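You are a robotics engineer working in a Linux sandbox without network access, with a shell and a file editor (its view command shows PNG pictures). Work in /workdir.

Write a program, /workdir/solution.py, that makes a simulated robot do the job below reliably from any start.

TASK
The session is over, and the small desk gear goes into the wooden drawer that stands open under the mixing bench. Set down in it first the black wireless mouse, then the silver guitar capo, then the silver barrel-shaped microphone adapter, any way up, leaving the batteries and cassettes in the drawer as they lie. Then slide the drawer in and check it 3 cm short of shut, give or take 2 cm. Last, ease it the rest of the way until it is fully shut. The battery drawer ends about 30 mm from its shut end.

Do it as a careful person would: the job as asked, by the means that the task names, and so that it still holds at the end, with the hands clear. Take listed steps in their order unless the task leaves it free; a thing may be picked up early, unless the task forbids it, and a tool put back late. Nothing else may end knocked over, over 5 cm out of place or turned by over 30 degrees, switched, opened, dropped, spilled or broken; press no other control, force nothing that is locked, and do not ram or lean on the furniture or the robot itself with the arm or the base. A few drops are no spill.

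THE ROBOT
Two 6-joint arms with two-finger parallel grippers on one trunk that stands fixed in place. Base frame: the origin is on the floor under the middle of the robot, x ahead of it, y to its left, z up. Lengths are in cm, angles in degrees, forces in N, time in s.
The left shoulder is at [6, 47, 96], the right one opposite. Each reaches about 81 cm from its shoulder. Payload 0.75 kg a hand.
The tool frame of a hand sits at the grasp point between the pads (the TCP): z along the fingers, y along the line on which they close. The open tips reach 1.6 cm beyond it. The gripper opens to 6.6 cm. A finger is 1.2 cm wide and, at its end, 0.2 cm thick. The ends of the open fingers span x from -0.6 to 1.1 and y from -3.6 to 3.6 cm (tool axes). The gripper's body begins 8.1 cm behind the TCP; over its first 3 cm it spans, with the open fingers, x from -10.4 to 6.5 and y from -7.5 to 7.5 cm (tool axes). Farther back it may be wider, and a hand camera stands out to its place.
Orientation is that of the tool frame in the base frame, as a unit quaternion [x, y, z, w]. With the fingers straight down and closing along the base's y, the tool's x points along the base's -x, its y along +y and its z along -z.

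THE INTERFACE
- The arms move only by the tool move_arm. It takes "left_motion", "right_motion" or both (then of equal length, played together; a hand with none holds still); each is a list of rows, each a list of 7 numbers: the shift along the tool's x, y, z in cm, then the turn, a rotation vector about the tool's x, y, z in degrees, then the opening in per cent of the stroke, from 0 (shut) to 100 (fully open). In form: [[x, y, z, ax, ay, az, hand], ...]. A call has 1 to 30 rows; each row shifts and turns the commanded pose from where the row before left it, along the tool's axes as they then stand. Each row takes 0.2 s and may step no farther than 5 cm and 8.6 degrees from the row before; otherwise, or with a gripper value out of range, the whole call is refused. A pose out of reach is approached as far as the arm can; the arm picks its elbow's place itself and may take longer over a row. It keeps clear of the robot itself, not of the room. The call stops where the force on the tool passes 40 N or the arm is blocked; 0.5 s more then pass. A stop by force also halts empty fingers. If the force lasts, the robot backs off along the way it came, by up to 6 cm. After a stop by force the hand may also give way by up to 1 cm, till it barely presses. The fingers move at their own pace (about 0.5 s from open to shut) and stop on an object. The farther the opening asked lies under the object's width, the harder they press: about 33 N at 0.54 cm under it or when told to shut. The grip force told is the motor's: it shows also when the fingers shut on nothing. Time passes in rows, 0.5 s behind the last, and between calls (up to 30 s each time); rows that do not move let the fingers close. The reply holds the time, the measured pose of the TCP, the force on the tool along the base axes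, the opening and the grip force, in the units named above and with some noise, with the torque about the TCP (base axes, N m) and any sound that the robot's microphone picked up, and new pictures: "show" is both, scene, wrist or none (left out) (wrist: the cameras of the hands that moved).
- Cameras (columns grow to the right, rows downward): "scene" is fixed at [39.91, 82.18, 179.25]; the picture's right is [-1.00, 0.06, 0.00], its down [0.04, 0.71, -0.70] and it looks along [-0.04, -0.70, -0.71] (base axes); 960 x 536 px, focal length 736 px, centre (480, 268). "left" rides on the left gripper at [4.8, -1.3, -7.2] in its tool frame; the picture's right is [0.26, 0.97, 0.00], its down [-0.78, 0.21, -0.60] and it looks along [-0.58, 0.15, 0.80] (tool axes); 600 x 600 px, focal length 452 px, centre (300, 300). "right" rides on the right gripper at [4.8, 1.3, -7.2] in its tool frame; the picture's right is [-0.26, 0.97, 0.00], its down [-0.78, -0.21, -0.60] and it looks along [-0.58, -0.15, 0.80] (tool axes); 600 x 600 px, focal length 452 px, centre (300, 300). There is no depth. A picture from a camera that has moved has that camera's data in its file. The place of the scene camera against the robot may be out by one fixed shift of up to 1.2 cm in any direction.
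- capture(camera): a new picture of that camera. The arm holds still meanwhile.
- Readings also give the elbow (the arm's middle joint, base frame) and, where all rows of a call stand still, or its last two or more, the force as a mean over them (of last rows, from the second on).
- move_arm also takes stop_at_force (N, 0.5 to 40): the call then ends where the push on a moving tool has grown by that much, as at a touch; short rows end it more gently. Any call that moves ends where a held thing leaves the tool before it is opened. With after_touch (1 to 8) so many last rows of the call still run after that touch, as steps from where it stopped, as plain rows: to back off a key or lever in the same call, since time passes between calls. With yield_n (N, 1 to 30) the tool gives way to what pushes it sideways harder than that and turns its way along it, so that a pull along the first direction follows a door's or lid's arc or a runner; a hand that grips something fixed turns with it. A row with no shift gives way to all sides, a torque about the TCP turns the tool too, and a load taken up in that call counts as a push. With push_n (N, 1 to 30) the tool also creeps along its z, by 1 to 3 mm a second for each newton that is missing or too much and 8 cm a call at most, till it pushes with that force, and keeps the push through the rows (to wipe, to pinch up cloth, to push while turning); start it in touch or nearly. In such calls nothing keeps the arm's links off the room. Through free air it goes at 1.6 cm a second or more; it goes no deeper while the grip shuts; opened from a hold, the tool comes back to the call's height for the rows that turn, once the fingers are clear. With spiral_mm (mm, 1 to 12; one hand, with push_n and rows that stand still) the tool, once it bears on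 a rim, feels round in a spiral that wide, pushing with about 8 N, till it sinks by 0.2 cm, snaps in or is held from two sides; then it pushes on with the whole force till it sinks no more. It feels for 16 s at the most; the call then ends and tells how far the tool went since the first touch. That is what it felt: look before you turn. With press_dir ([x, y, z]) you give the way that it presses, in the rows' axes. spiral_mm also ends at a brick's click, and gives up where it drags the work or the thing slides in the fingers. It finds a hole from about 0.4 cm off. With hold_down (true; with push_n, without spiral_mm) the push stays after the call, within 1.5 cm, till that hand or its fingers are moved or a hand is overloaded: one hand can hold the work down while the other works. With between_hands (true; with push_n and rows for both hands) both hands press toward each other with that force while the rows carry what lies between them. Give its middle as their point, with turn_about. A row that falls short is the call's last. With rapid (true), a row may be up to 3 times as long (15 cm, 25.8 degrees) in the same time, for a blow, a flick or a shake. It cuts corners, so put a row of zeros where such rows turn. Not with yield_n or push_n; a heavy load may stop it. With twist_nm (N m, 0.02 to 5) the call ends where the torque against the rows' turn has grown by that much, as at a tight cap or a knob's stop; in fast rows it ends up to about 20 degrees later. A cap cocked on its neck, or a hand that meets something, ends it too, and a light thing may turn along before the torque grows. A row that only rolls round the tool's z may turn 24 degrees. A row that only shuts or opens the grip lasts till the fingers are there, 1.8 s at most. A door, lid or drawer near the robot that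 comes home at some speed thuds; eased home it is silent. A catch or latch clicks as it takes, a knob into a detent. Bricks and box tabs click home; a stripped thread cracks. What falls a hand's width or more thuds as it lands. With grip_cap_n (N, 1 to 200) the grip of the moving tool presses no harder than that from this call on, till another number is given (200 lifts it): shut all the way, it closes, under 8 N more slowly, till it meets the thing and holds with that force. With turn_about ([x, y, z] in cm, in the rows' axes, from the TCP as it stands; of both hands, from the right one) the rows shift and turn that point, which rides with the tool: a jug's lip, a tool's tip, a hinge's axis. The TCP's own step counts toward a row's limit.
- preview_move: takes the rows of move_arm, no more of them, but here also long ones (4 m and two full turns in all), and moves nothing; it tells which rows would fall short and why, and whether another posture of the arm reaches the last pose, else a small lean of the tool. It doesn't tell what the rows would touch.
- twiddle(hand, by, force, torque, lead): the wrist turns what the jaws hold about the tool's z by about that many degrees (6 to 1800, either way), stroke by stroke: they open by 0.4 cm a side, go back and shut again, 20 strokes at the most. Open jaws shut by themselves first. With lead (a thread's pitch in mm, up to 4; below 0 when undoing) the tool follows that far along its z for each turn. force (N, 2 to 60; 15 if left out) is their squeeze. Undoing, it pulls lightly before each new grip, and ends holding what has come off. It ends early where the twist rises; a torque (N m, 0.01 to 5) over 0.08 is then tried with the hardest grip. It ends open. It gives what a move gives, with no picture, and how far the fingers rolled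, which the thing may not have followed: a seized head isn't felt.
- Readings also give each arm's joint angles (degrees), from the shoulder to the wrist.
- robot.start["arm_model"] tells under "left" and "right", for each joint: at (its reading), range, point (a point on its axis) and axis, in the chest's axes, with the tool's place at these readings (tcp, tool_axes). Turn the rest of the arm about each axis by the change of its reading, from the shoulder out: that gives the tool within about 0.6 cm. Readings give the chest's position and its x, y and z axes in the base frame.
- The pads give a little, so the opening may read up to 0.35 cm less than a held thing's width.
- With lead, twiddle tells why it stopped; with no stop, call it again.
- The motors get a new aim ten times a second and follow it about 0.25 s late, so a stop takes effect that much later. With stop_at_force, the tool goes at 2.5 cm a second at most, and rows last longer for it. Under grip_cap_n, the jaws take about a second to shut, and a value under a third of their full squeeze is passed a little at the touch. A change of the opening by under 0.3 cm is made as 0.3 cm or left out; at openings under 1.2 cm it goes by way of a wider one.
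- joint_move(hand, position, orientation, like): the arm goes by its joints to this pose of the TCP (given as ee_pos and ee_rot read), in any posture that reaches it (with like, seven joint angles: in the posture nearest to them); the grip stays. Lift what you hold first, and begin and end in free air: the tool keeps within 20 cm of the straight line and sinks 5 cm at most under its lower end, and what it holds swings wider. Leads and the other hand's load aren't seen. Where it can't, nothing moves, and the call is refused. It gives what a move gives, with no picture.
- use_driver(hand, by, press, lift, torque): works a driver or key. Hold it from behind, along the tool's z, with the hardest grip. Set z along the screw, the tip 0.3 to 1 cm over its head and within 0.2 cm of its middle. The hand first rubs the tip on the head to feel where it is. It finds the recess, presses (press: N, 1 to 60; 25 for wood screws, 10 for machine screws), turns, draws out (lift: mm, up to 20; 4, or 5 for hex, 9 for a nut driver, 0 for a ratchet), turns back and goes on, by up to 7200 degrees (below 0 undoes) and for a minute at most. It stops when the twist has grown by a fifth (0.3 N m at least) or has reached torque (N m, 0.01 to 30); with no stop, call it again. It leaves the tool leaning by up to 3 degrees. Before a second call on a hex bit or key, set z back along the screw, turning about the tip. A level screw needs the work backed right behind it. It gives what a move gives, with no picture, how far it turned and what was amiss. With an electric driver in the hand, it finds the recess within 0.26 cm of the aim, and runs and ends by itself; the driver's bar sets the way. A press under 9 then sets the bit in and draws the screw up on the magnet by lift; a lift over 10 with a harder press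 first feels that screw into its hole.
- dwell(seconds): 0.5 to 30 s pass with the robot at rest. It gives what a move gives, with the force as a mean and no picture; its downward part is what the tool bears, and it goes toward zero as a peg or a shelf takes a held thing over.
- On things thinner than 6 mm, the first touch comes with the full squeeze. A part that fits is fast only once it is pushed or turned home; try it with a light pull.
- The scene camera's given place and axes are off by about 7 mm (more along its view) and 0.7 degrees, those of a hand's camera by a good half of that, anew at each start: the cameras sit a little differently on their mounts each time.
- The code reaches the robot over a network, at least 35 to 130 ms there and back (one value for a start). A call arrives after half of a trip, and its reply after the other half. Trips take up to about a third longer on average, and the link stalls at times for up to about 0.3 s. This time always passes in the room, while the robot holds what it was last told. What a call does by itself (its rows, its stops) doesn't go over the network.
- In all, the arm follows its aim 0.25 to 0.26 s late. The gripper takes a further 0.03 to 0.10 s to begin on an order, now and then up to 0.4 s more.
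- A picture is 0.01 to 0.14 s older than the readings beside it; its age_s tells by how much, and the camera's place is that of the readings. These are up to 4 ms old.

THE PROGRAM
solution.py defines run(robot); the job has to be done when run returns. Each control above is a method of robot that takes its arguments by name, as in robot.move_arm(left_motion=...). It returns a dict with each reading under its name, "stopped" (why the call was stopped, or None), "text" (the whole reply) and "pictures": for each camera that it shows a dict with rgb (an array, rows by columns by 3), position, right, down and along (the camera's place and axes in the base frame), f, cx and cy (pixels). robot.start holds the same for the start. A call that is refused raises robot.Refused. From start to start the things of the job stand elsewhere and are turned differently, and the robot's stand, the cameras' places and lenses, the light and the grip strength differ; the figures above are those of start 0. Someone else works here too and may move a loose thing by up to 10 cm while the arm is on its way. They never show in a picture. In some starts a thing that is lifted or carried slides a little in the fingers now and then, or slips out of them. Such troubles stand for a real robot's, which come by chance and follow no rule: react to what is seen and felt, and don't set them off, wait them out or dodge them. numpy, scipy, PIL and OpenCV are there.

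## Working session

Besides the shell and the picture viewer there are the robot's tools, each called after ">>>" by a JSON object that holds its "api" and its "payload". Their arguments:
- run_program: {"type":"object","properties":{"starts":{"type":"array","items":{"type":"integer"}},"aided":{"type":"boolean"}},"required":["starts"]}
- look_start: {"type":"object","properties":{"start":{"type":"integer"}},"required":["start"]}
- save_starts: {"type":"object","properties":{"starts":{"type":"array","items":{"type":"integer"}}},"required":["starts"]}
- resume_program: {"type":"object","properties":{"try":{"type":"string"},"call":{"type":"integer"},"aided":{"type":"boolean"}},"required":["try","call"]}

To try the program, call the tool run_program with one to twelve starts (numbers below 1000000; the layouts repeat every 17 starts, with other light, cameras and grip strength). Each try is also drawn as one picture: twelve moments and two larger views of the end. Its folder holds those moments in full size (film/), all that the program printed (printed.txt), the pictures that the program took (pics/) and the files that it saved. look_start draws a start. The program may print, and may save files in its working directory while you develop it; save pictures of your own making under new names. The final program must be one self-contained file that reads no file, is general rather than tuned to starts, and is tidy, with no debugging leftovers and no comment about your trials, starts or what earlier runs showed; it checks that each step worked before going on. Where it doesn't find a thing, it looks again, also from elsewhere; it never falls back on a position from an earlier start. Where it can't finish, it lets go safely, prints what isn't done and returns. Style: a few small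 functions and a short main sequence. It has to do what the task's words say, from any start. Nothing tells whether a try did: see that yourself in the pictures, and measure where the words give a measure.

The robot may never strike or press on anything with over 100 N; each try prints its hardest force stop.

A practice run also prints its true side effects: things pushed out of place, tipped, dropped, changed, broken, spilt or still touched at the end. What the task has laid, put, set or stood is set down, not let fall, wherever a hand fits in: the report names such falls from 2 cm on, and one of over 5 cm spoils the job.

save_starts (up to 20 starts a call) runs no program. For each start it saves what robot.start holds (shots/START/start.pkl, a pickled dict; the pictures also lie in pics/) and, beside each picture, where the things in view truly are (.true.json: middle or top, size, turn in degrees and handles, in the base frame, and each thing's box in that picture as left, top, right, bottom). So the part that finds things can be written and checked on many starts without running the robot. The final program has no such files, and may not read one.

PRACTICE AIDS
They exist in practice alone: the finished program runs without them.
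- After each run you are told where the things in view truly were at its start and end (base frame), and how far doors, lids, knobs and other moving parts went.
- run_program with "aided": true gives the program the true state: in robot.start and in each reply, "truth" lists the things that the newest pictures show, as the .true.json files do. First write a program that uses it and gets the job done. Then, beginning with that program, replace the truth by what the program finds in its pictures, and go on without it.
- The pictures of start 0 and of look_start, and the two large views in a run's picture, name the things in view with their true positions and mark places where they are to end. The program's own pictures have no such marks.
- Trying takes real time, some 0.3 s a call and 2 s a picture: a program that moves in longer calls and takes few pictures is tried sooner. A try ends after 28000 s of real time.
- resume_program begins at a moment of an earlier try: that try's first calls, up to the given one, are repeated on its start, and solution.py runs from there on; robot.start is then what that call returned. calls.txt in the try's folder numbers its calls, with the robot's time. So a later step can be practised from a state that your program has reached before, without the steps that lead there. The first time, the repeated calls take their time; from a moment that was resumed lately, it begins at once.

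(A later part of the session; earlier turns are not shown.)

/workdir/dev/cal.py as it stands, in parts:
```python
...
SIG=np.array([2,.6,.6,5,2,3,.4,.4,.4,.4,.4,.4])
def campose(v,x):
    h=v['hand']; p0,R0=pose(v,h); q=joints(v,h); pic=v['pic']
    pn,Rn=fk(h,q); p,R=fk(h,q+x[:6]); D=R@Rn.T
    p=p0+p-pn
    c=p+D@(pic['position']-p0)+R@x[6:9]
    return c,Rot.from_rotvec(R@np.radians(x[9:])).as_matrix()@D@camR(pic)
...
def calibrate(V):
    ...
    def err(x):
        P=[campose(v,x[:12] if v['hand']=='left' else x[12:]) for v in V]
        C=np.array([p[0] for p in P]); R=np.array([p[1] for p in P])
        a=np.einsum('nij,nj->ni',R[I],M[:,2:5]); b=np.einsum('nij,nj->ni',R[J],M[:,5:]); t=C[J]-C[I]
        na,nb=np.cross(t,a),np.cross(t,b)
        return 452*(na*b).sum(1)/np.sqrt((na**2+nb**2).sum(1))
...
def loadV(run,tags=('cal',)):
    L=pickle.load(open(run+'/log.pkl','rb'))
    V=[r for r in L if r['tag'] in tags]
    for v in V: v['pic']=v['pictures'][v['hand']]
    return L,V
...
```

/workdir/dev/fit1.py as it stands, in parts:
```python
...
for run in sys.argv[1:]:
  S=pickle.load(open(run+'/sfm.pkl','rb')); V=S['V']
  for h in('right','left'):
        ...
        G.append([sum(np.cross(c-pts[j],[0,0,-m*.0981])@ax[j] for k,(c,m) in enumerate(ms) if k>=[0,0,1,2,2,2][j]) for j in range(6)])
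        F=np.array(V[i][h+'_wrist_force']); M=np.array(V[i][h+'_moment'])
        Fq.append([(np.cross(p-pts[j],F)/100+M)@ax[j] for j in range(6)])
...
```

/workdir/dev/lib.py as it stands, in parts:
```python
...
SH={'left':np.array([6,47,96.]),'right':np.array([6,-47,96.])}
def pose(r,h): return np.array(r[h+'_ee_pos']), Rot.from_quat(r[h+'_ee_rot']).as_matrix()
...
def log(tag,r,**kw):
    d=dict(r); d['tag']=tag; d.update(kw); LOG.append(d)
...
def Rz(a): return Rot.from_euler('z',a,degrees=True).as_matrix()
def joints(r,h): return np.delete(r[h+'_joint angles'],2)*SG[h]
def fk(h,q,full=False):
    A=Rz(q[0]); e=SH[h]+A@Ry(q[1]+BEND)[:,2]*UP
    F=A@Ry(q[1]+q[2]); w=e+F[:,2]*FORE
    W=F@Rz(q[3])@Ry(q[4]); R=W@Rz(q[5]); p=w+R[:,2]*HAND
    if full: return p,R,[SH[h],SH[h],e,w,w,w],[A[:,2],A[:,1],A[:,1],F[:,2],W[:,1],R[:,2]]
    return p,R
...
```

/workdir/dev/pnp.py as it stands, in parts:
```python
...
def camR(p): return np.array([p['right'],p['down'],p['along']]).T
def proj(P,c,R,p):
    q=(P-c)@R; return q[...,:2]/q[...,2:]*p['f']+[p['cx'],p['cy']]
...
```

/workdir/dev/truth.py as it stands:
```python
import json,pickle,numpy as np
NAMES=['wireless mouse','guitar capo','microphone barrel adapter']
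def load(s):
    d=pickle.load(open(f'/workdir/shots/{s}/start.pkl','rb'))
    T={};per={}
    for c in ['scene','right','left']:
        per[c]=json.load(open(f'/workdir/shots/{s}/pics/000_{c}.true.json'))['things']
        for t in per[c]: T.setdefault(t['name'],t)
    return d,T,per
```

View /workdir/dev/m1.png

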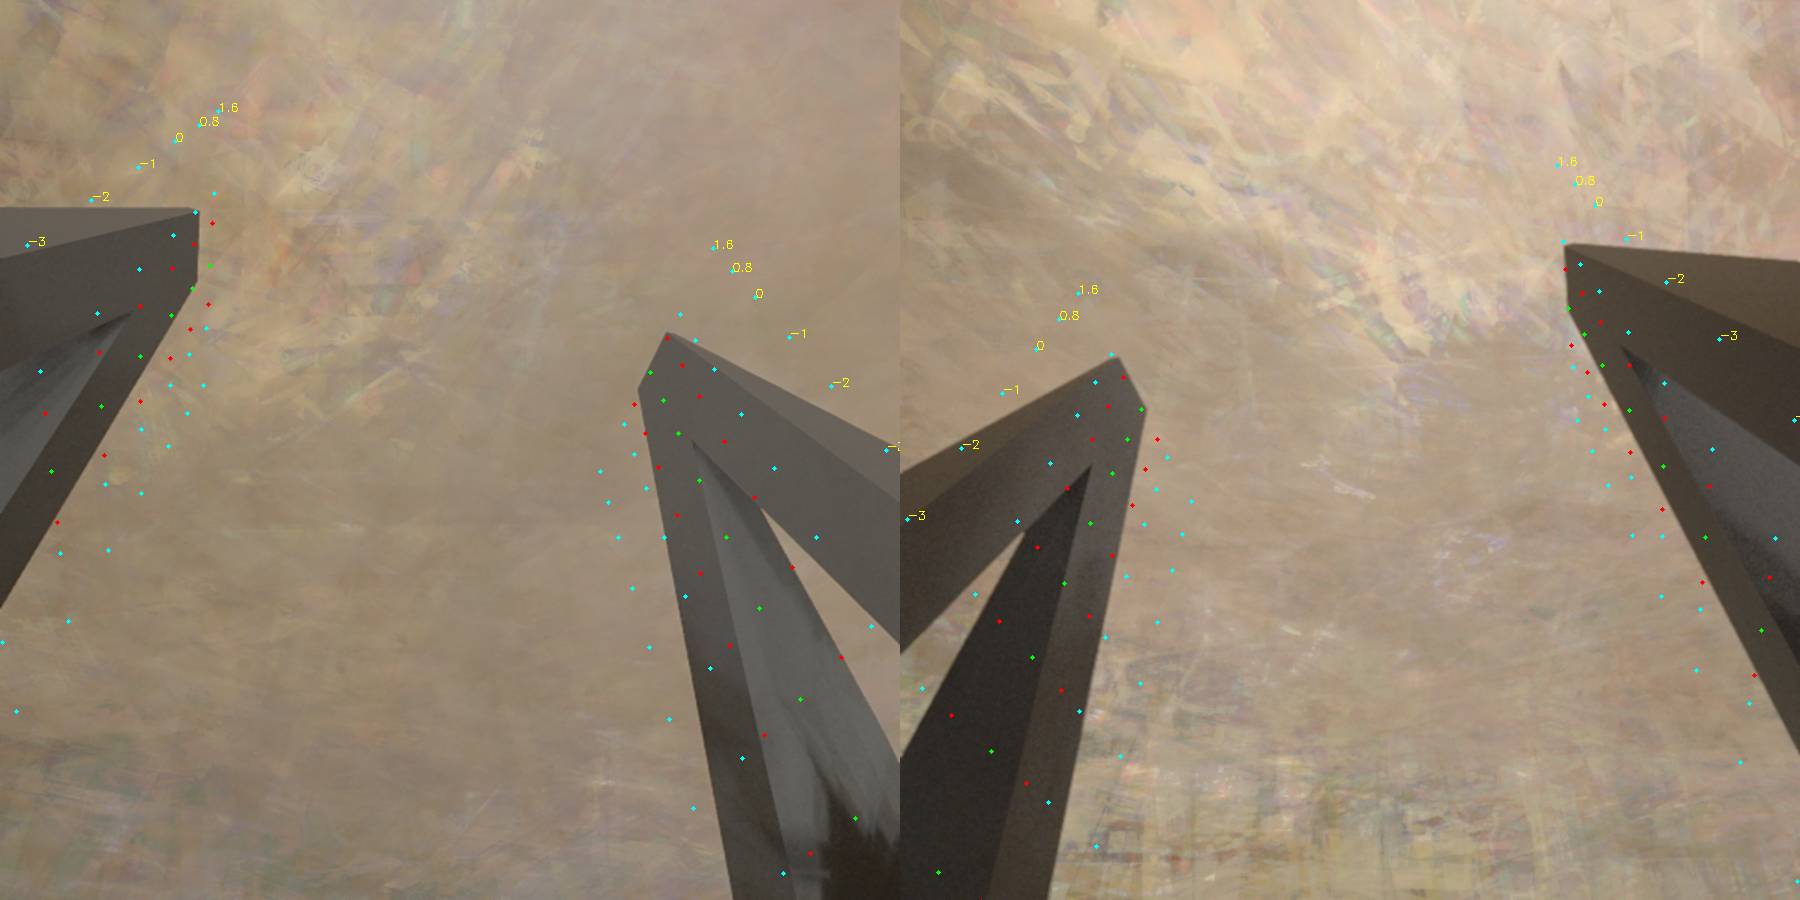

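View /workdir/dev/m2.png

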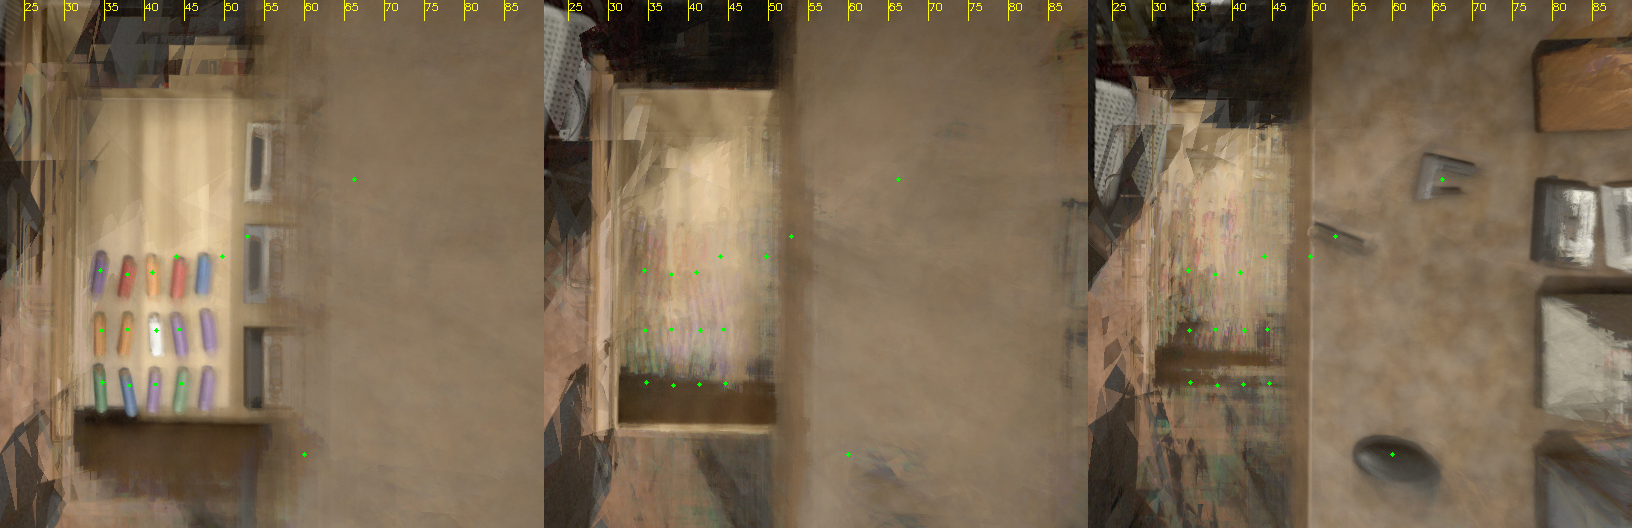

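```bash
cd /workdir; cat > dev/v3.py <<'E'
from cal import *
np.set_printoptions(precision=2)
for run in('/workdir/runs/004_start3','/workdir/runs/004_start4'):
  L,V=loadV(run); x=np.load(run+'/x.npy')
  for h in('left','right'):
    S=np.array([v['pic']['rgb'][:,:,0] for v in V if v['hand']==h]); im=np.percentile(S,70,axis=0)
    t,_=cv2.threshold(im.astype(np.uint8),0,255,cv2.THRESH_OTSU)
    big=cv2.resize(cv2.GaussianBlur(im,(0,0),0.7),None,fx=4,fy=4,interpolation=cv2.INTER_CUBIC)
    m=(big<55).astype(np.uint8)
    cs=sorted(cv2.findContours(m,cv2.RETR_EXTERNAL,cv2.CHAIN_APPROX_NONE)[0],key=lambda c:-cv2.contourArea(c))[:2]
    v=[v for v in V if v['hand']==h][0]; xx=x[:12] if h=='left' else x[12:]
    C,Rc=campose(v,xx); p,R=fk(h,joints(v,h)+xx[:6]); p=p+pose(v,h)[0]-fk(h,joints(v,h))[0]
    c=R.T@(C-p); M=R.T@Rc
    for ct in sorted(cs,key=lambda c:c[:,0,0].mean()):
        P=(cv2.approxPolyDP(ct,8,True)[:,0]+.5)/4
        for u in P:
            d=M@np.r_[(u-300)/452.3,1]
            y=3.3*np.sign(P[:,0].mean()-300)
            tip=60<u[0]<560 and u[1]<330
            print(run[-1],h,u,'z=1.6:',c+d*(1.6-c[2])/d[2] if tip else '','y=3.3:',c+d*(y-c[1])/d[1]) if tip or run[-1]=='4' else 0
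E
python3 dev/v3.py
cat > dev/v4.py <<'E'
from cal import *
from scipy.ndimage import map_coordinates,maximum_filter
run='/workdir/runs/004_start3'
L,V=loadV(run); x=np.load(run+'/x.npy')
for v in V:
    v['C'],v['R']=campose(v,x[:12] if v['hand']=='left' else x[12:])
    v['g']=cv2.GaussianBlur(np.log(v['pic']['rgb'].astype(np.float32)+8),(0,0),0.8)
def sweep(P):
    acc=0;n=0
    for v in V:
        q=(P-v['C'])@v['R']; 
        u=(q[...,:2]/np.maximum(q[...,2:],1e-3)*452.3+299.5).astype(np.float32).reshape(-1,P.shape[2],2)
        im=cv2.remap(v['g'],u[...,0],u[...,1],cv2.INTER_LINEAR,borderValue=(np.nan,)*3).reshape(P.shape)
        g=np.nanmean(np.gradient(im,axis=1),axis=2); g=np.minimum(np.linalg.norm(g,axis=-1),0.12)
        acc=acc+np.nan_to_num(g); n=n+np.isfinite(g)
    return acc/np.maximum(n,8)
zs=np.arange(87,66,-.1)
xs=np.arange(22,56,.1); ys=np.linspace(-17,21,30)
Z,X,Y=np.meshgrid(zs,xs,ys,indexing='ij'); A=sweep(np.stack([X,Y,Z],-1))
y2=np.arange(-26,30,.1); Z,Y,X=np.meshgrid(zs,y2,np.linspace(33,48,16),indexing='ij'); B=sweep(np.stack([X,Y,Z],-1))
for M,a in((A,xs),(B,y2)):
    pk=np.argwhere((M==maximum_filter(M,5))); pk=sorted(pk,key=lambda k:-M[tuple(k)])[:14]
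    print([(round(a[j],1).item(),round(zs[i],1).item(),round(float(M[i,j]),3)) for i,j in pk])
im=np.hstack([A,B]); cv2.imwrite('/workdir/dev/m1.png',cv2.resize(np.uint8(np.clip(im/im.max()*255,0,255)),None,fx=2,fy=2))
E
python3 dev/v4.py 2>/dev/null
```

```text
3 left [131.38 140.62] z=1.6: [ 0.71 -3.51  1.6 ] y=3.3: [ 1.   -3.3   0.86]
3 left [131.38 187.38] z=1.6: [-0.28 -3.47  1.6 ] y=3.3: [ 0.02 -3.3   0.99]
3 left [444.62 222.12] z=1.6: [0.68 3.25 1.6 ] y=3.3: [0.63 3.3  1.71]
3 left [425.62 261.62] z=1.6: [-0.37  3.27  1.6 ] y=3.3: [-0.41  3.3   1.67]
3 right [145.38 239.12] z=1.6: [ 0.92 -3.24  1.6 ] y=3.3: [ 0.86 -3.3   1.72]
3 right [163.62 274.88] z=1.6: [-0.07 -3.26  1.6 ] y=3.3: [-0.12 -3.3   1.68]
3 right [443.88 164.62] z=1.6: [0.92 3.32 1.6 ] y=3.3: [0.96 3.3  1.51]
3 right [446.62 208.62] z=1.6: [-0.07  3.31  1.6 ] y=3.3: [-0.05  3.3   1.56]
4 left [149.12 161.88] z=1.6: [ 0.83 -3.49  1.6 ] y=3.3: [ 1.19 -3.3   0.77]
4 left [134.62 160.62] z=1.6: [ 0.78 -3.75  1.6 ] y=3.3: [ 1.55 -3.3  -0.15]
4 left [  0.12 170.62] z=1.6:  y=3.3: [ 2.78 -3.3  -3.68]
4 left [  0.12 492.12] z=1.6:  y=3.3: [-0.23 -3.3  -4.4 ]
4 left [147.38 209.62] z=1.6: [-0.17 -3.46  1.6 ] y=3.3: [ 0.22 -3.3   0.89]
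4 left [470.38 240.38] z=1.6: [0.83 3.19 1.6 ] y=3.3: [0.74 3.3  1.8 ]
4 left [449.62 279.12] z=1.6: [-0.19  3.2   1.6 ] y=3.3: [-0.28  3.3   1.77]
4 left [523.12 599.38] z=1.6:  y=3.3: [-1.65  3.3  -4.26]
4 left [599.88 599.88] z=1.6:  y=3.3: [-0.36  3.3  -4.72]
4 left [599.88 463.12] z=1.6:  y=3.3: [ 0.62  3.3  -3.56]
4 left [540.38 363.38] z=1.6:  y=3.3: [ 0.63  3.3  -1.85]
4 left [599.88 416.88] z=1.6:  y=3.3: [ 0.98  3.3  -3.14]
4 left [599.88 304.62] z=1.6:  y=3.3: [ 1.93  3.3  -2.01]
4 right [162.62 258.62] z=1.6: [ 0.98 -3.29  1.6 ] y=3.3: [ 0.97 -3.3   1.61]
4 right [  0.12 351.62] z=1.6:  y=3.3: [ 2.68 -3.3  -3.28]
4 right [  0.12 493.88] z=1.6:  y=3.3: [ 1.66 -3.3  -4.5 ]
4 right [ 95.88 387.62] z=1.6:  y=3.3: [ 1.09 -3.3  -2.42]
4 right [ 20.62 531.88] z=1.6:  y=3.3: [ 1.16 -3.3  -4.67]
4 right [  0.12 590.38] z=1.6:  y=3.3: [ 1.06 -3.3  -5.22]
4 right [  0.12 599.88] z=1.6:  y=3.3: [ 1.   -3.3  -5.29]
4 right [125.62 599.88] z=1.6:  y=3.3: [-1.22 -3.3  -4.5 ]
4 right [179.62 293.38] z=1.6: [-0.02 -3.32  1.6 ] y=3.3: [ 0.   -3.3   1.57]
4 right [456.38 185.62] z=1.6: [1.02 3.26 1.6 ] y=3.3: [0.93 3.3  1.77]
4 right [457.62 227.38] z=1.6: [0.04 3.23 1.6 ] y=3.3: [-0.13  3.3   1.9 ]
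4 right [599.88 491.88] z=1.6:  y=3.3: [-0.68  3.3  -4.16]
4 right [599.88 200.88] z=1.6:  y=3.3: [ 2.92  3.3  -3.35]
4 right [464.38 184.38] z=1.6: [1.   3.42 1.6 ] y=3.3: [1.22 3.3  1.16]
```

View /workdir/dev/m1.png

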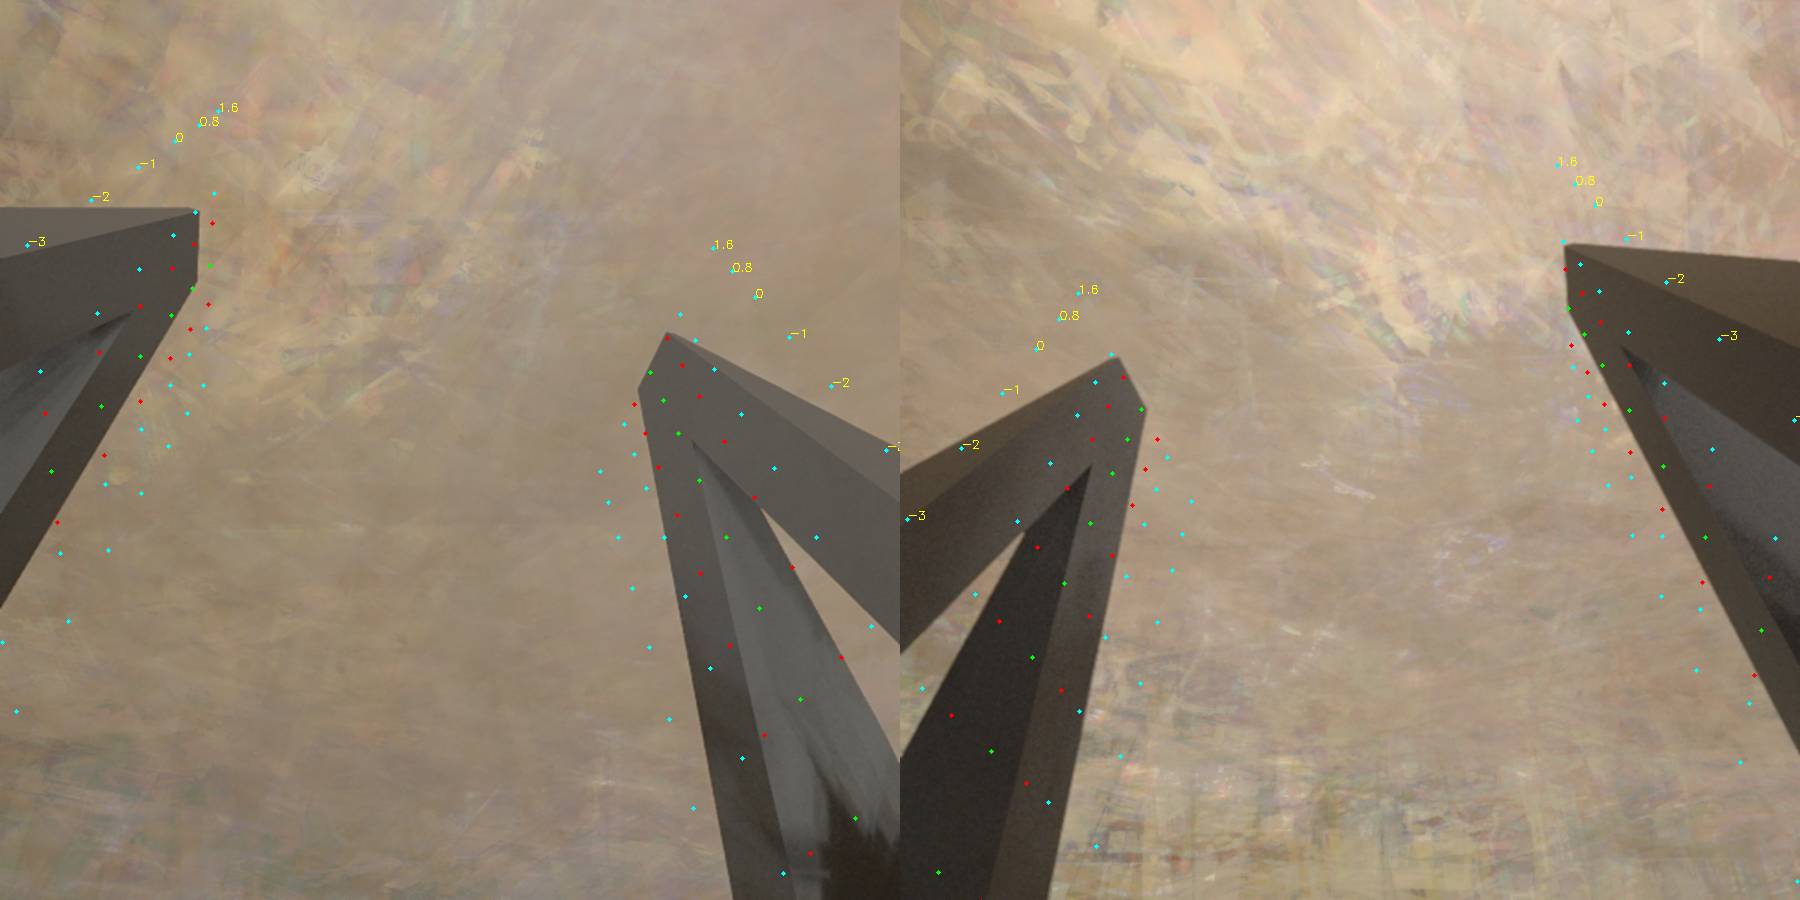

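```bash
cd /workdir; sed -i 's/\.reshape(-1,P.shape\[2\],2)/.reshape(P.shape[0],-1,2)/' dev/v4.py; python3 -W ignore dev/v4.py
```

```text
[(30.6, 79.4, 0.113), (30.3, 80.2, 0.112), (28.5, 80.2, 0.11), (28.0, 74.9, 0.108), (30.3, 79.5, 0.107), (28.4, 80.7, 0.107), (30.9, 80.8, 0.106), (31.0, 80.2, 0.104), (49.8, 83.9, 0.104), (30.7, 78.2, 0.102), (31.2, 79.2, 0.102), (49.5, 81.1, 0.101), (28.3, 74.1, 0.096), (28.3, 74.4, 0.096)]
[(23.3, 79.5, 0.111), (22.6, 79.1, 0.109), (23.0, 79.8, 0.109), (-18.5, 79.4, 0.108), (23.1, 78.7, 0.103), (23.4, 70.9, 0.1), (23.3, 70.5, 0.099), (20.7, 73.1, 0.096), (21.5, 72.7, 0.094), (21.1, 72.6, 0.094), (22.9, 71.1, 0.092), (22.1, 72.1, 0.091), (22.0, 71.7, 0.09), (23.8, 78.2, 0.089)]
```

View /workdir/dev/m1.png

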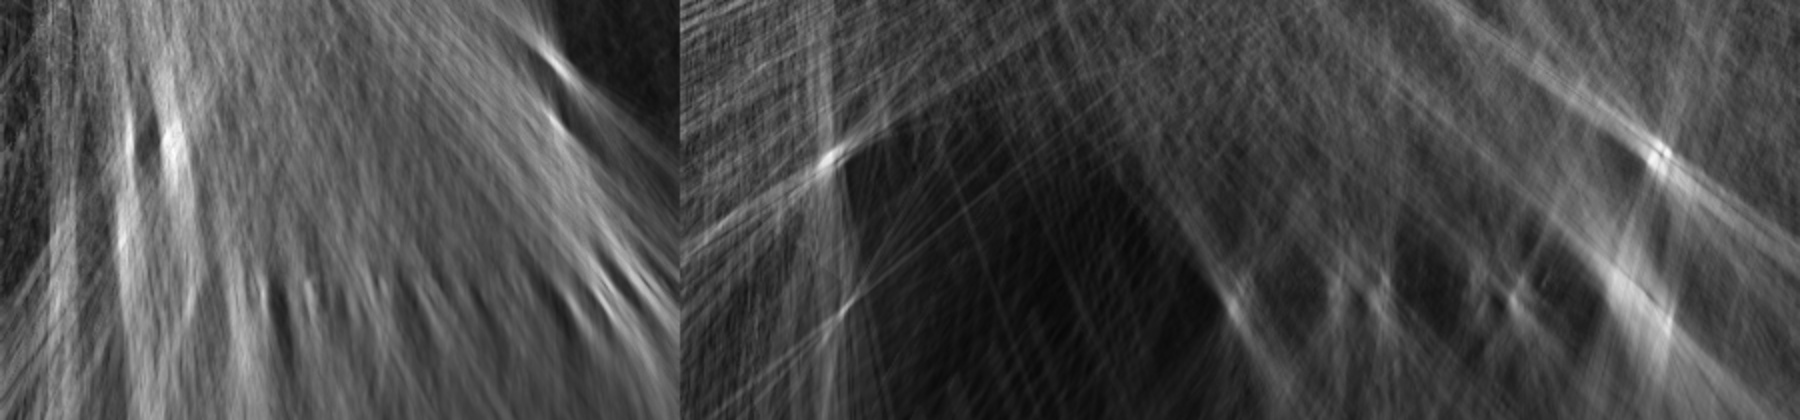

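```bash
cd /workdir; cat > dev/fit2.py <<'E'
from cal import *
from scipy import sparse
from scipy.sparse.linalg import spsolve
def skew(v): 
    S=np.zeros(v.shape+(3,)); S[...,0,1]=-v[...,2];S[...,0,2]=v[...,1];S[...,1,2]=-v[...,0]; return S-np.swapaxes(S,-1,-2)
for run in sys.argv[1:]:
  S=pickle.load(open(run+'/sfm.pkl','rb')); V=S['V']; x0=np.load(run+'/x.npy')
  ok=S['err']<1.5; ci,pi,uv=S['ci'][ok],S['pi'][ok],S['uv'][ok]
  keep=np.bincount(pi)[pi]>=3; ci,pi,uv=ci[keep],pi[keep],uv[keep]; _,pi=np.unique(pi,return_inverse=True)
  G=[];Fq=[]
  for v in V:
    h=v['hand']; q=joints(v,h)
    p,R,pts,ax=fk(h,q,True); ms=[((SH[h]+pts[2])/2,.8),((pts[2]+pts[3])/2,.75),(p-R[:,2]*10-R[:,0]*2.5,.7)]
    G.append([sum(np.cross(c-pts[j],[0,0,-m*.0981])@ax[j] for k,(c,m) in enumerate(ms) if k>=[0,0,1,2,2,2][j]) for j in range(6)])
    F=np.array(v[h+'_wrist_force']); M=np.array(v[h+'_moment'])
    Fq.append([(np.cross(p-pts[j],F)/100+M)@ax[j] for j in range(6)])
  G=np.array(G);Fq=np.array(Fq); print('G mean',G.mean(0),'sd',G.std(0))
  for name,sg in(('plain',[0]*12+[0]*4),('intr',[0]*12+[1]*4),('grav',[.3]*6+[0]*6+[0]*4),('all',[.3]*6+[.2]*6+[1]*4)):
    def res(x):
        P=[]
        for i,v in enumerate(V):
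            y=(x[:12] if v['hand']=='left' else x[12:24]).copy(); y[:6]+=x[24:30]*G[i]+x[30:36]*np.tanh(3*Fq[i]); P.append(campose(v,y))
        C=np.array([p[0] for p in P]); R=np.array([p[1] for p in P])
        u=(uv-300-x[36:38])/(452.3+x[38]); u=u*(1+x[39]*.01*(u**2).sum(1,keepdims=True))
        d=np.einsum('nij,nj->ni',R[ci],np.c_[u,np.ones(len(u))]); d/=np.linalg.norm(d,axis=1,keepdims=True)
        Pm=(np.eye(3)-d[:,:,None]*d[:,None,:]); A=np.zeros((pi.max()+1,3,3)); b=np.zeros((pi.max()+1,3))
        np.add.at(A,pi,Pm); np.add.at(b,pi,np.einsum('nij,nj->ni',Pm,C[ci])); X=np.linalg.solve(A+1e-9*np.eye(3),b[...,None])[...,0]
        w=X[pi]-C[ci]; w/=np.linalg.norm(w,axis=1,keepdims=True)
        return np.r_[(np.cross(w,d)*452).ravel(),x/np.r_[SIG,SIG,np.array(sg)+1e-5]]
    s=least_squares(res,np.r_[x0,np.zeros(16)],loss='soft_l1',f_scale=0.5,max_nfev=12,x_scale=np.r_[SIG,SIG,np.array(sg)+1e-5])
    print(name,'cost',round(s.cost),'\n  ',s.x[:12],'\n  ',s.x[12:24],'\n  ',s.x[24:])
E
export OMP_NUM_THREADS=1; python3 dev/fit2.py runs/004_start4 > dev/o4.txt & python3 dev/fit2.py runs/004_start3; wait; cat dev/o4.txt
```

```text
G mean [ 0.    6.03  3.32 -0.03  0.23  0.01] sd [0.   1.27 0.18 0.17 0.13 0.03]
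plain cost 1019 
   [ 0.43  0.08 -0.09  0.73  2.13  1.09 -0.68  0.43 -0.28  0.42  0.04  0.01] 
   [ 2.56  0.12 -0.01 -5.93 -1.51 -3.21 -0.04  0.08 -0.12 -0.04 -0.27  0.01] 
   [-0.  0. -0.  0. -0. -0.  0.  0. -0. -0. -0.  0.  0.  0.  0. -0.]
intr cost 1017 
   [ 0.43  0.09 -0.09  0.73  2.12  1.08 -0.66  0.43 -0.33  0.41  0.02  0.02] 
   [ 2.56  0.13 -0.01 -5.93 -1.52 -3.22 -0.02  0.09 -0.16 -0.04 -0.31  0.01] 
   [-0.    0.   -0.    0.    0.   -0.    0.    0.   -0.   -0.   -0.    0.    0.11  0.36  0.33 -0.11]
grav cost 1010 
   [ 0.43 -0.01  0.12  0.73  2.06  1.08 -0.71  0.42 -0.19  0.41  0.04  0.01] 
   [ 2.57  0.02  0.24 -5.93 -1.6  -3.2  -0.07  0.08 -0.04 -0.04 -0.26  0.01] 
   [-0.    0.01 -0.04  0.15  0.18 -0.03  0.   -0.   -0.   -0.   -0.    0.    0.   -0.    0.   -0.  ]
all cost 983 
   [ 0.45  0.   -0.03  0.73  2.02  1.07 -0.68  0.42 -0.27  0.4   0.04  0.02] 
   [ 2.55  0.02  0.09 -5.93 -1.63 -3.21 -0.04  0.09 -0.12 -0.05 -0.29 -0.  ] 
   [-0.    0.01  0.01  0.15  0.15  0.03  0.    0.01 -0.02 -0.01  0.    0.07  0.19  0.46  0.67 -0.17]
G mean [ 0.    5.73  3.35 -0.01  0.24 -0.  ] sd [0.   1.61 0.11 0.18 0.09 0.03]
plain cost 911 
   [-0.65  0.09 -0.17  1.83 -1.6  -0.65 -0.4  -0.09  0.5  -0.32 -0.09 -0.04] 
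   [-2.69 -0.53  0.28  6.67 -0.3   2.89  0.39 -0.19 -0.08 -0.18  0.43  0.  ] 
   [ 0.  0. -0.  0. -0. -0. -0.  0.  0.  0.  0. -0. -0. -0.  0. -0.]
intr cost 905 
   [-0.65  0.1  -0.17  1.83 -1.61 -0.62 -0.38 -0.12  0.45 -0.29 -0.08 -0.04] 
   [-2.68 -0.52  0.28  6.67 -0.29  2.91  0.44 -0.2  -0.13 -0.16  0.43  0.  ] 
   [-0.    0.   -0.    0.   -0.   -0.    0.    0.    0.    0.    0.   -0.   -0.46 -0.03  0.55 -0.06]
grav cost 864 
   [-0.76 -0.36  0.24  1.82 -1.56 -0.65 -0.4  -0.09  0.46 -0.32 -0.09 -0.05] 
   [-2.6  -0.93  0.69  6.67 -0.25  2.89  0.37 -0.17 -0.16 -0.16  0.44 -0.  ] 
   [-0.    0.02 -0.06  0.01 -0.05  0.2   0.    0.    0.    0.    0.   -0.   -0.    0.    0.   -0.  ]
all cost 848 
   [-0.77 -0.4   0.34  1.82 -1.63 -0.64 -0.38 -0.12  0.39 -0.29 -0.09 -0.03] 
   [-2.59 -0.95  0.78  6.67 -0.3   2.9   0.43 -0.19 -0.25 -0.13  0.41  0.01] 
   [-0.    0.03 -0.07  0.02  0.03  0.11 -0.   -0.01 -0.01  0.01  0.02 -0.01 -0.51  0.46  1.16 -0.03]
```

```bash
cd /workdir; cat > dev/v5.py <<'E'
from cal import *
run='/workdir/runs/004_start3'
L,V=loadV(run); x=np.load(run+'/x.npy')
H=[r for r in L if r['tag']=='hand']; out=[]
for k,plane in((0,'xz'),(2,'yz'),(3,'yz')):
    v=H[k]; v['hand']='right'; v['pic']=v['pictures']['right']; C,Rc=campose(v,x[12:])
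    h='left'; p,R=fk(h,joints(v,h)+x[:6]); p=p+pose(v,h)[0]-fk(h,joints(v,h))[0]
    a=np.arange(-12,12,1/26); b=np.arange(3,-23,-1/26); A,B=np.meshgrid(a,b)
    P=np.dstack([A,A*0,B]) if plane=='xz' else np.dstack([A*0,A,B])
    u=(proj(p+P@R.T,C,Rc,v['pic'])-.5).astype(np.float32)
    im=cv2.remap(v['pic']['rgb'],u[...,0],u[...,1],cv2.INTER_CUBIC); im=np.ascontiguousarray((255*(im/255)**0.5).astype(np.uint8)[:,:,::-1])
    for i in range(-12,12,2):
        for j in range(2,-23,-2): cv2.circle(im,(int((i+12)*26),int((3-j)*26)),1,(0,255,0),-1)
        cv2.putText(im,str(i),((i+12)*26,12),0,.4,(0,255,255))
    for j in range(2,-23,-2): cv2.putText(im,str(j),(2,(3-j)*26),0,.4,(0,255,255))
    out.append(im); print(R.T@(C-p))
cv2.imwrite('/workdir/dev/m1.png',np.hstack(out))
E
python3 dev/v5.py
```

```text
[ -0.2  -41.65  -7.7 ]
[-41.57   0.51  -7.91]
[-41.52   0.49  -7.93]
```

View /workdir/dev/m1.png

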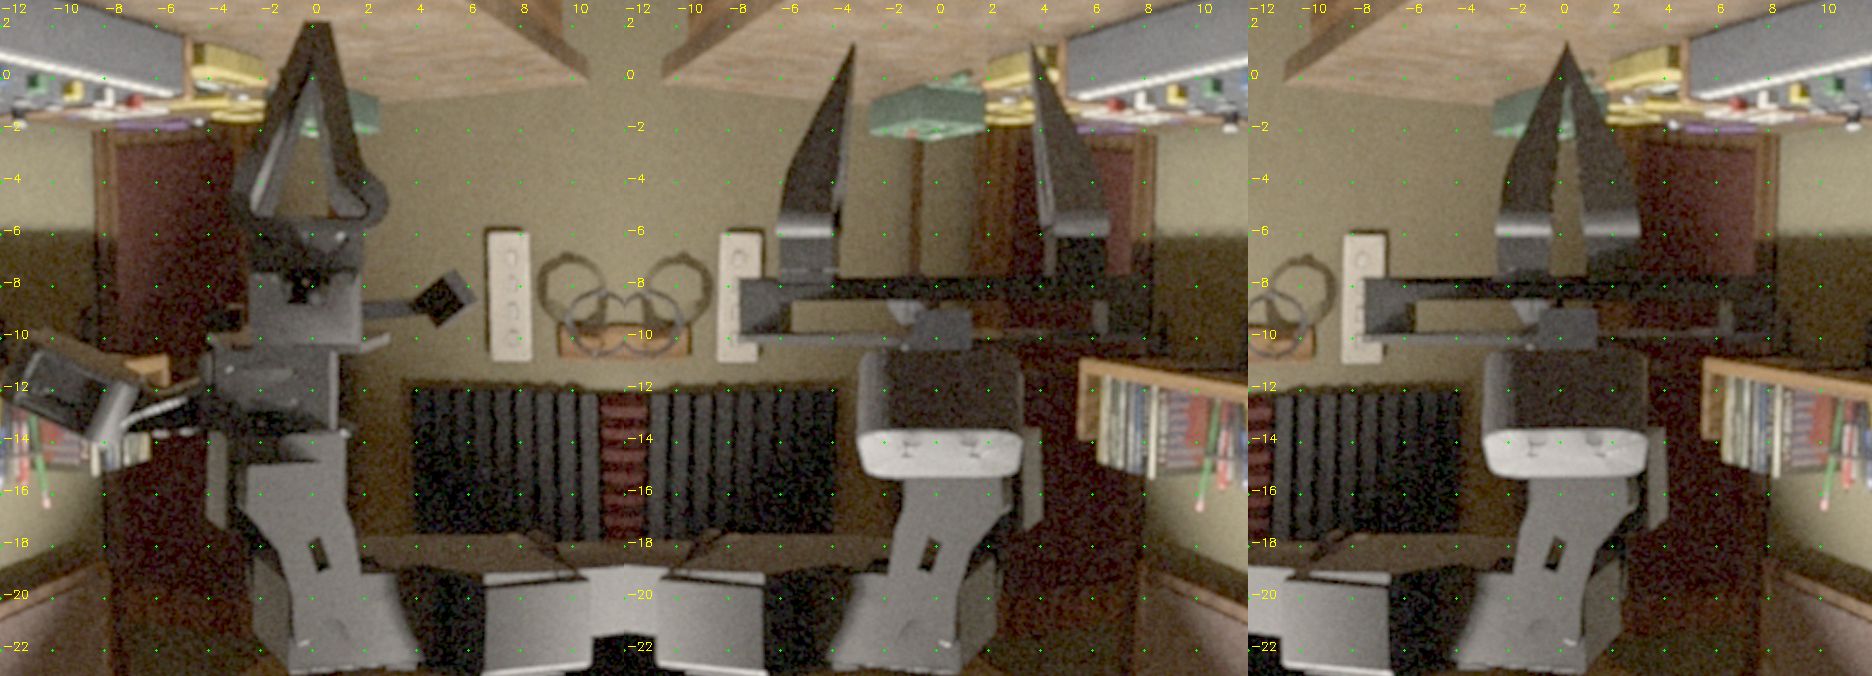

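```bash
cd /workdir; cat > dev/v6.py <<'E'
from cal import *
rows_=[]
for name,zs in(('guitar capo',85.15),('wireless mouse',85),('microphone barrel adapter',84.9)):
  tiles=[]
  for run in('/workdir/runs/004_start3','/workdir/runs/004_start4'):
    L,V=loadV(run); x=np.load(run+'/x.npy'); t=[t for t in L[0]['truth'] if t['name']==name][0]
    for v in V: v['C'],v['R']=campose(v,x[:12] if v['hand']=='left' else x[12:])
    c=np.array(t['centre']); Rt=Rz(t['yaw'])
    def ok(v):
        u=proj(c,v['C'],v['R'],v['pic']); return 70<u[0]<530 and 60<u[1]<400 and (u[1]<200 or 200<u[0]<400)
    W=sorted([v for v in V if ok(v)],key=lambda v:np.linalg.norm(v['C']-c)**2/(v['C'][2]-84))[:2]
    for v in W:
        a=np.arange(-5.5,5.5,1/36); A,B=np.meshgrid(a,-a); P=np.dstack([A,B,A*0])@Rt.T+[c[0],c[1],zs]
        u=(proj(P,v['C'],v['R'],v['pic'])-.5).astype(np.float32)
        im=cv2.remap(v['pic']['rgb'],u[...,0],u[...,1],cv2.INTER_CUBIC); im=np.ascontiguousarray((255*(im/255)**0.6).astype(np.uint8)[:,:,::-1])
        for i in range(-5,6):
            for j in range(-5,6): cv2.circle(im,(int((i+5.5)*36),int((5.5-j)*36)),1 if i or j else 3,(0,255,0),-1)
        cv2.putText(im,str((Rt.T@(v['C']-c)).round()),(3,12),0,.45,(0,255,255)); tiles.append(im)
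  while len(tiles)<4: tiles.append(tiles[0]*0)
  rows_.append(np.hstack(tiles))
cv2.imwrite('/workdir/dev/m1.png',np.vstack(rows_))
from truth import load
d,T,_=load(0); p=d['pictures']['scene']
for u in((541,111),(724,108),(600,440)):
    r=camR(p)@np.r_[(np.array(u)-[480,268])/p['f'],1]; print(p['position']+r*(83.3-p['position'][2])/r[2])
E
python3 dev/v6.py
```

```text
[ 17.54 -62.52  83.3 ]
[-25.17 -61.35  83.3 ]
[18.76 24.59 83.3 ]
```

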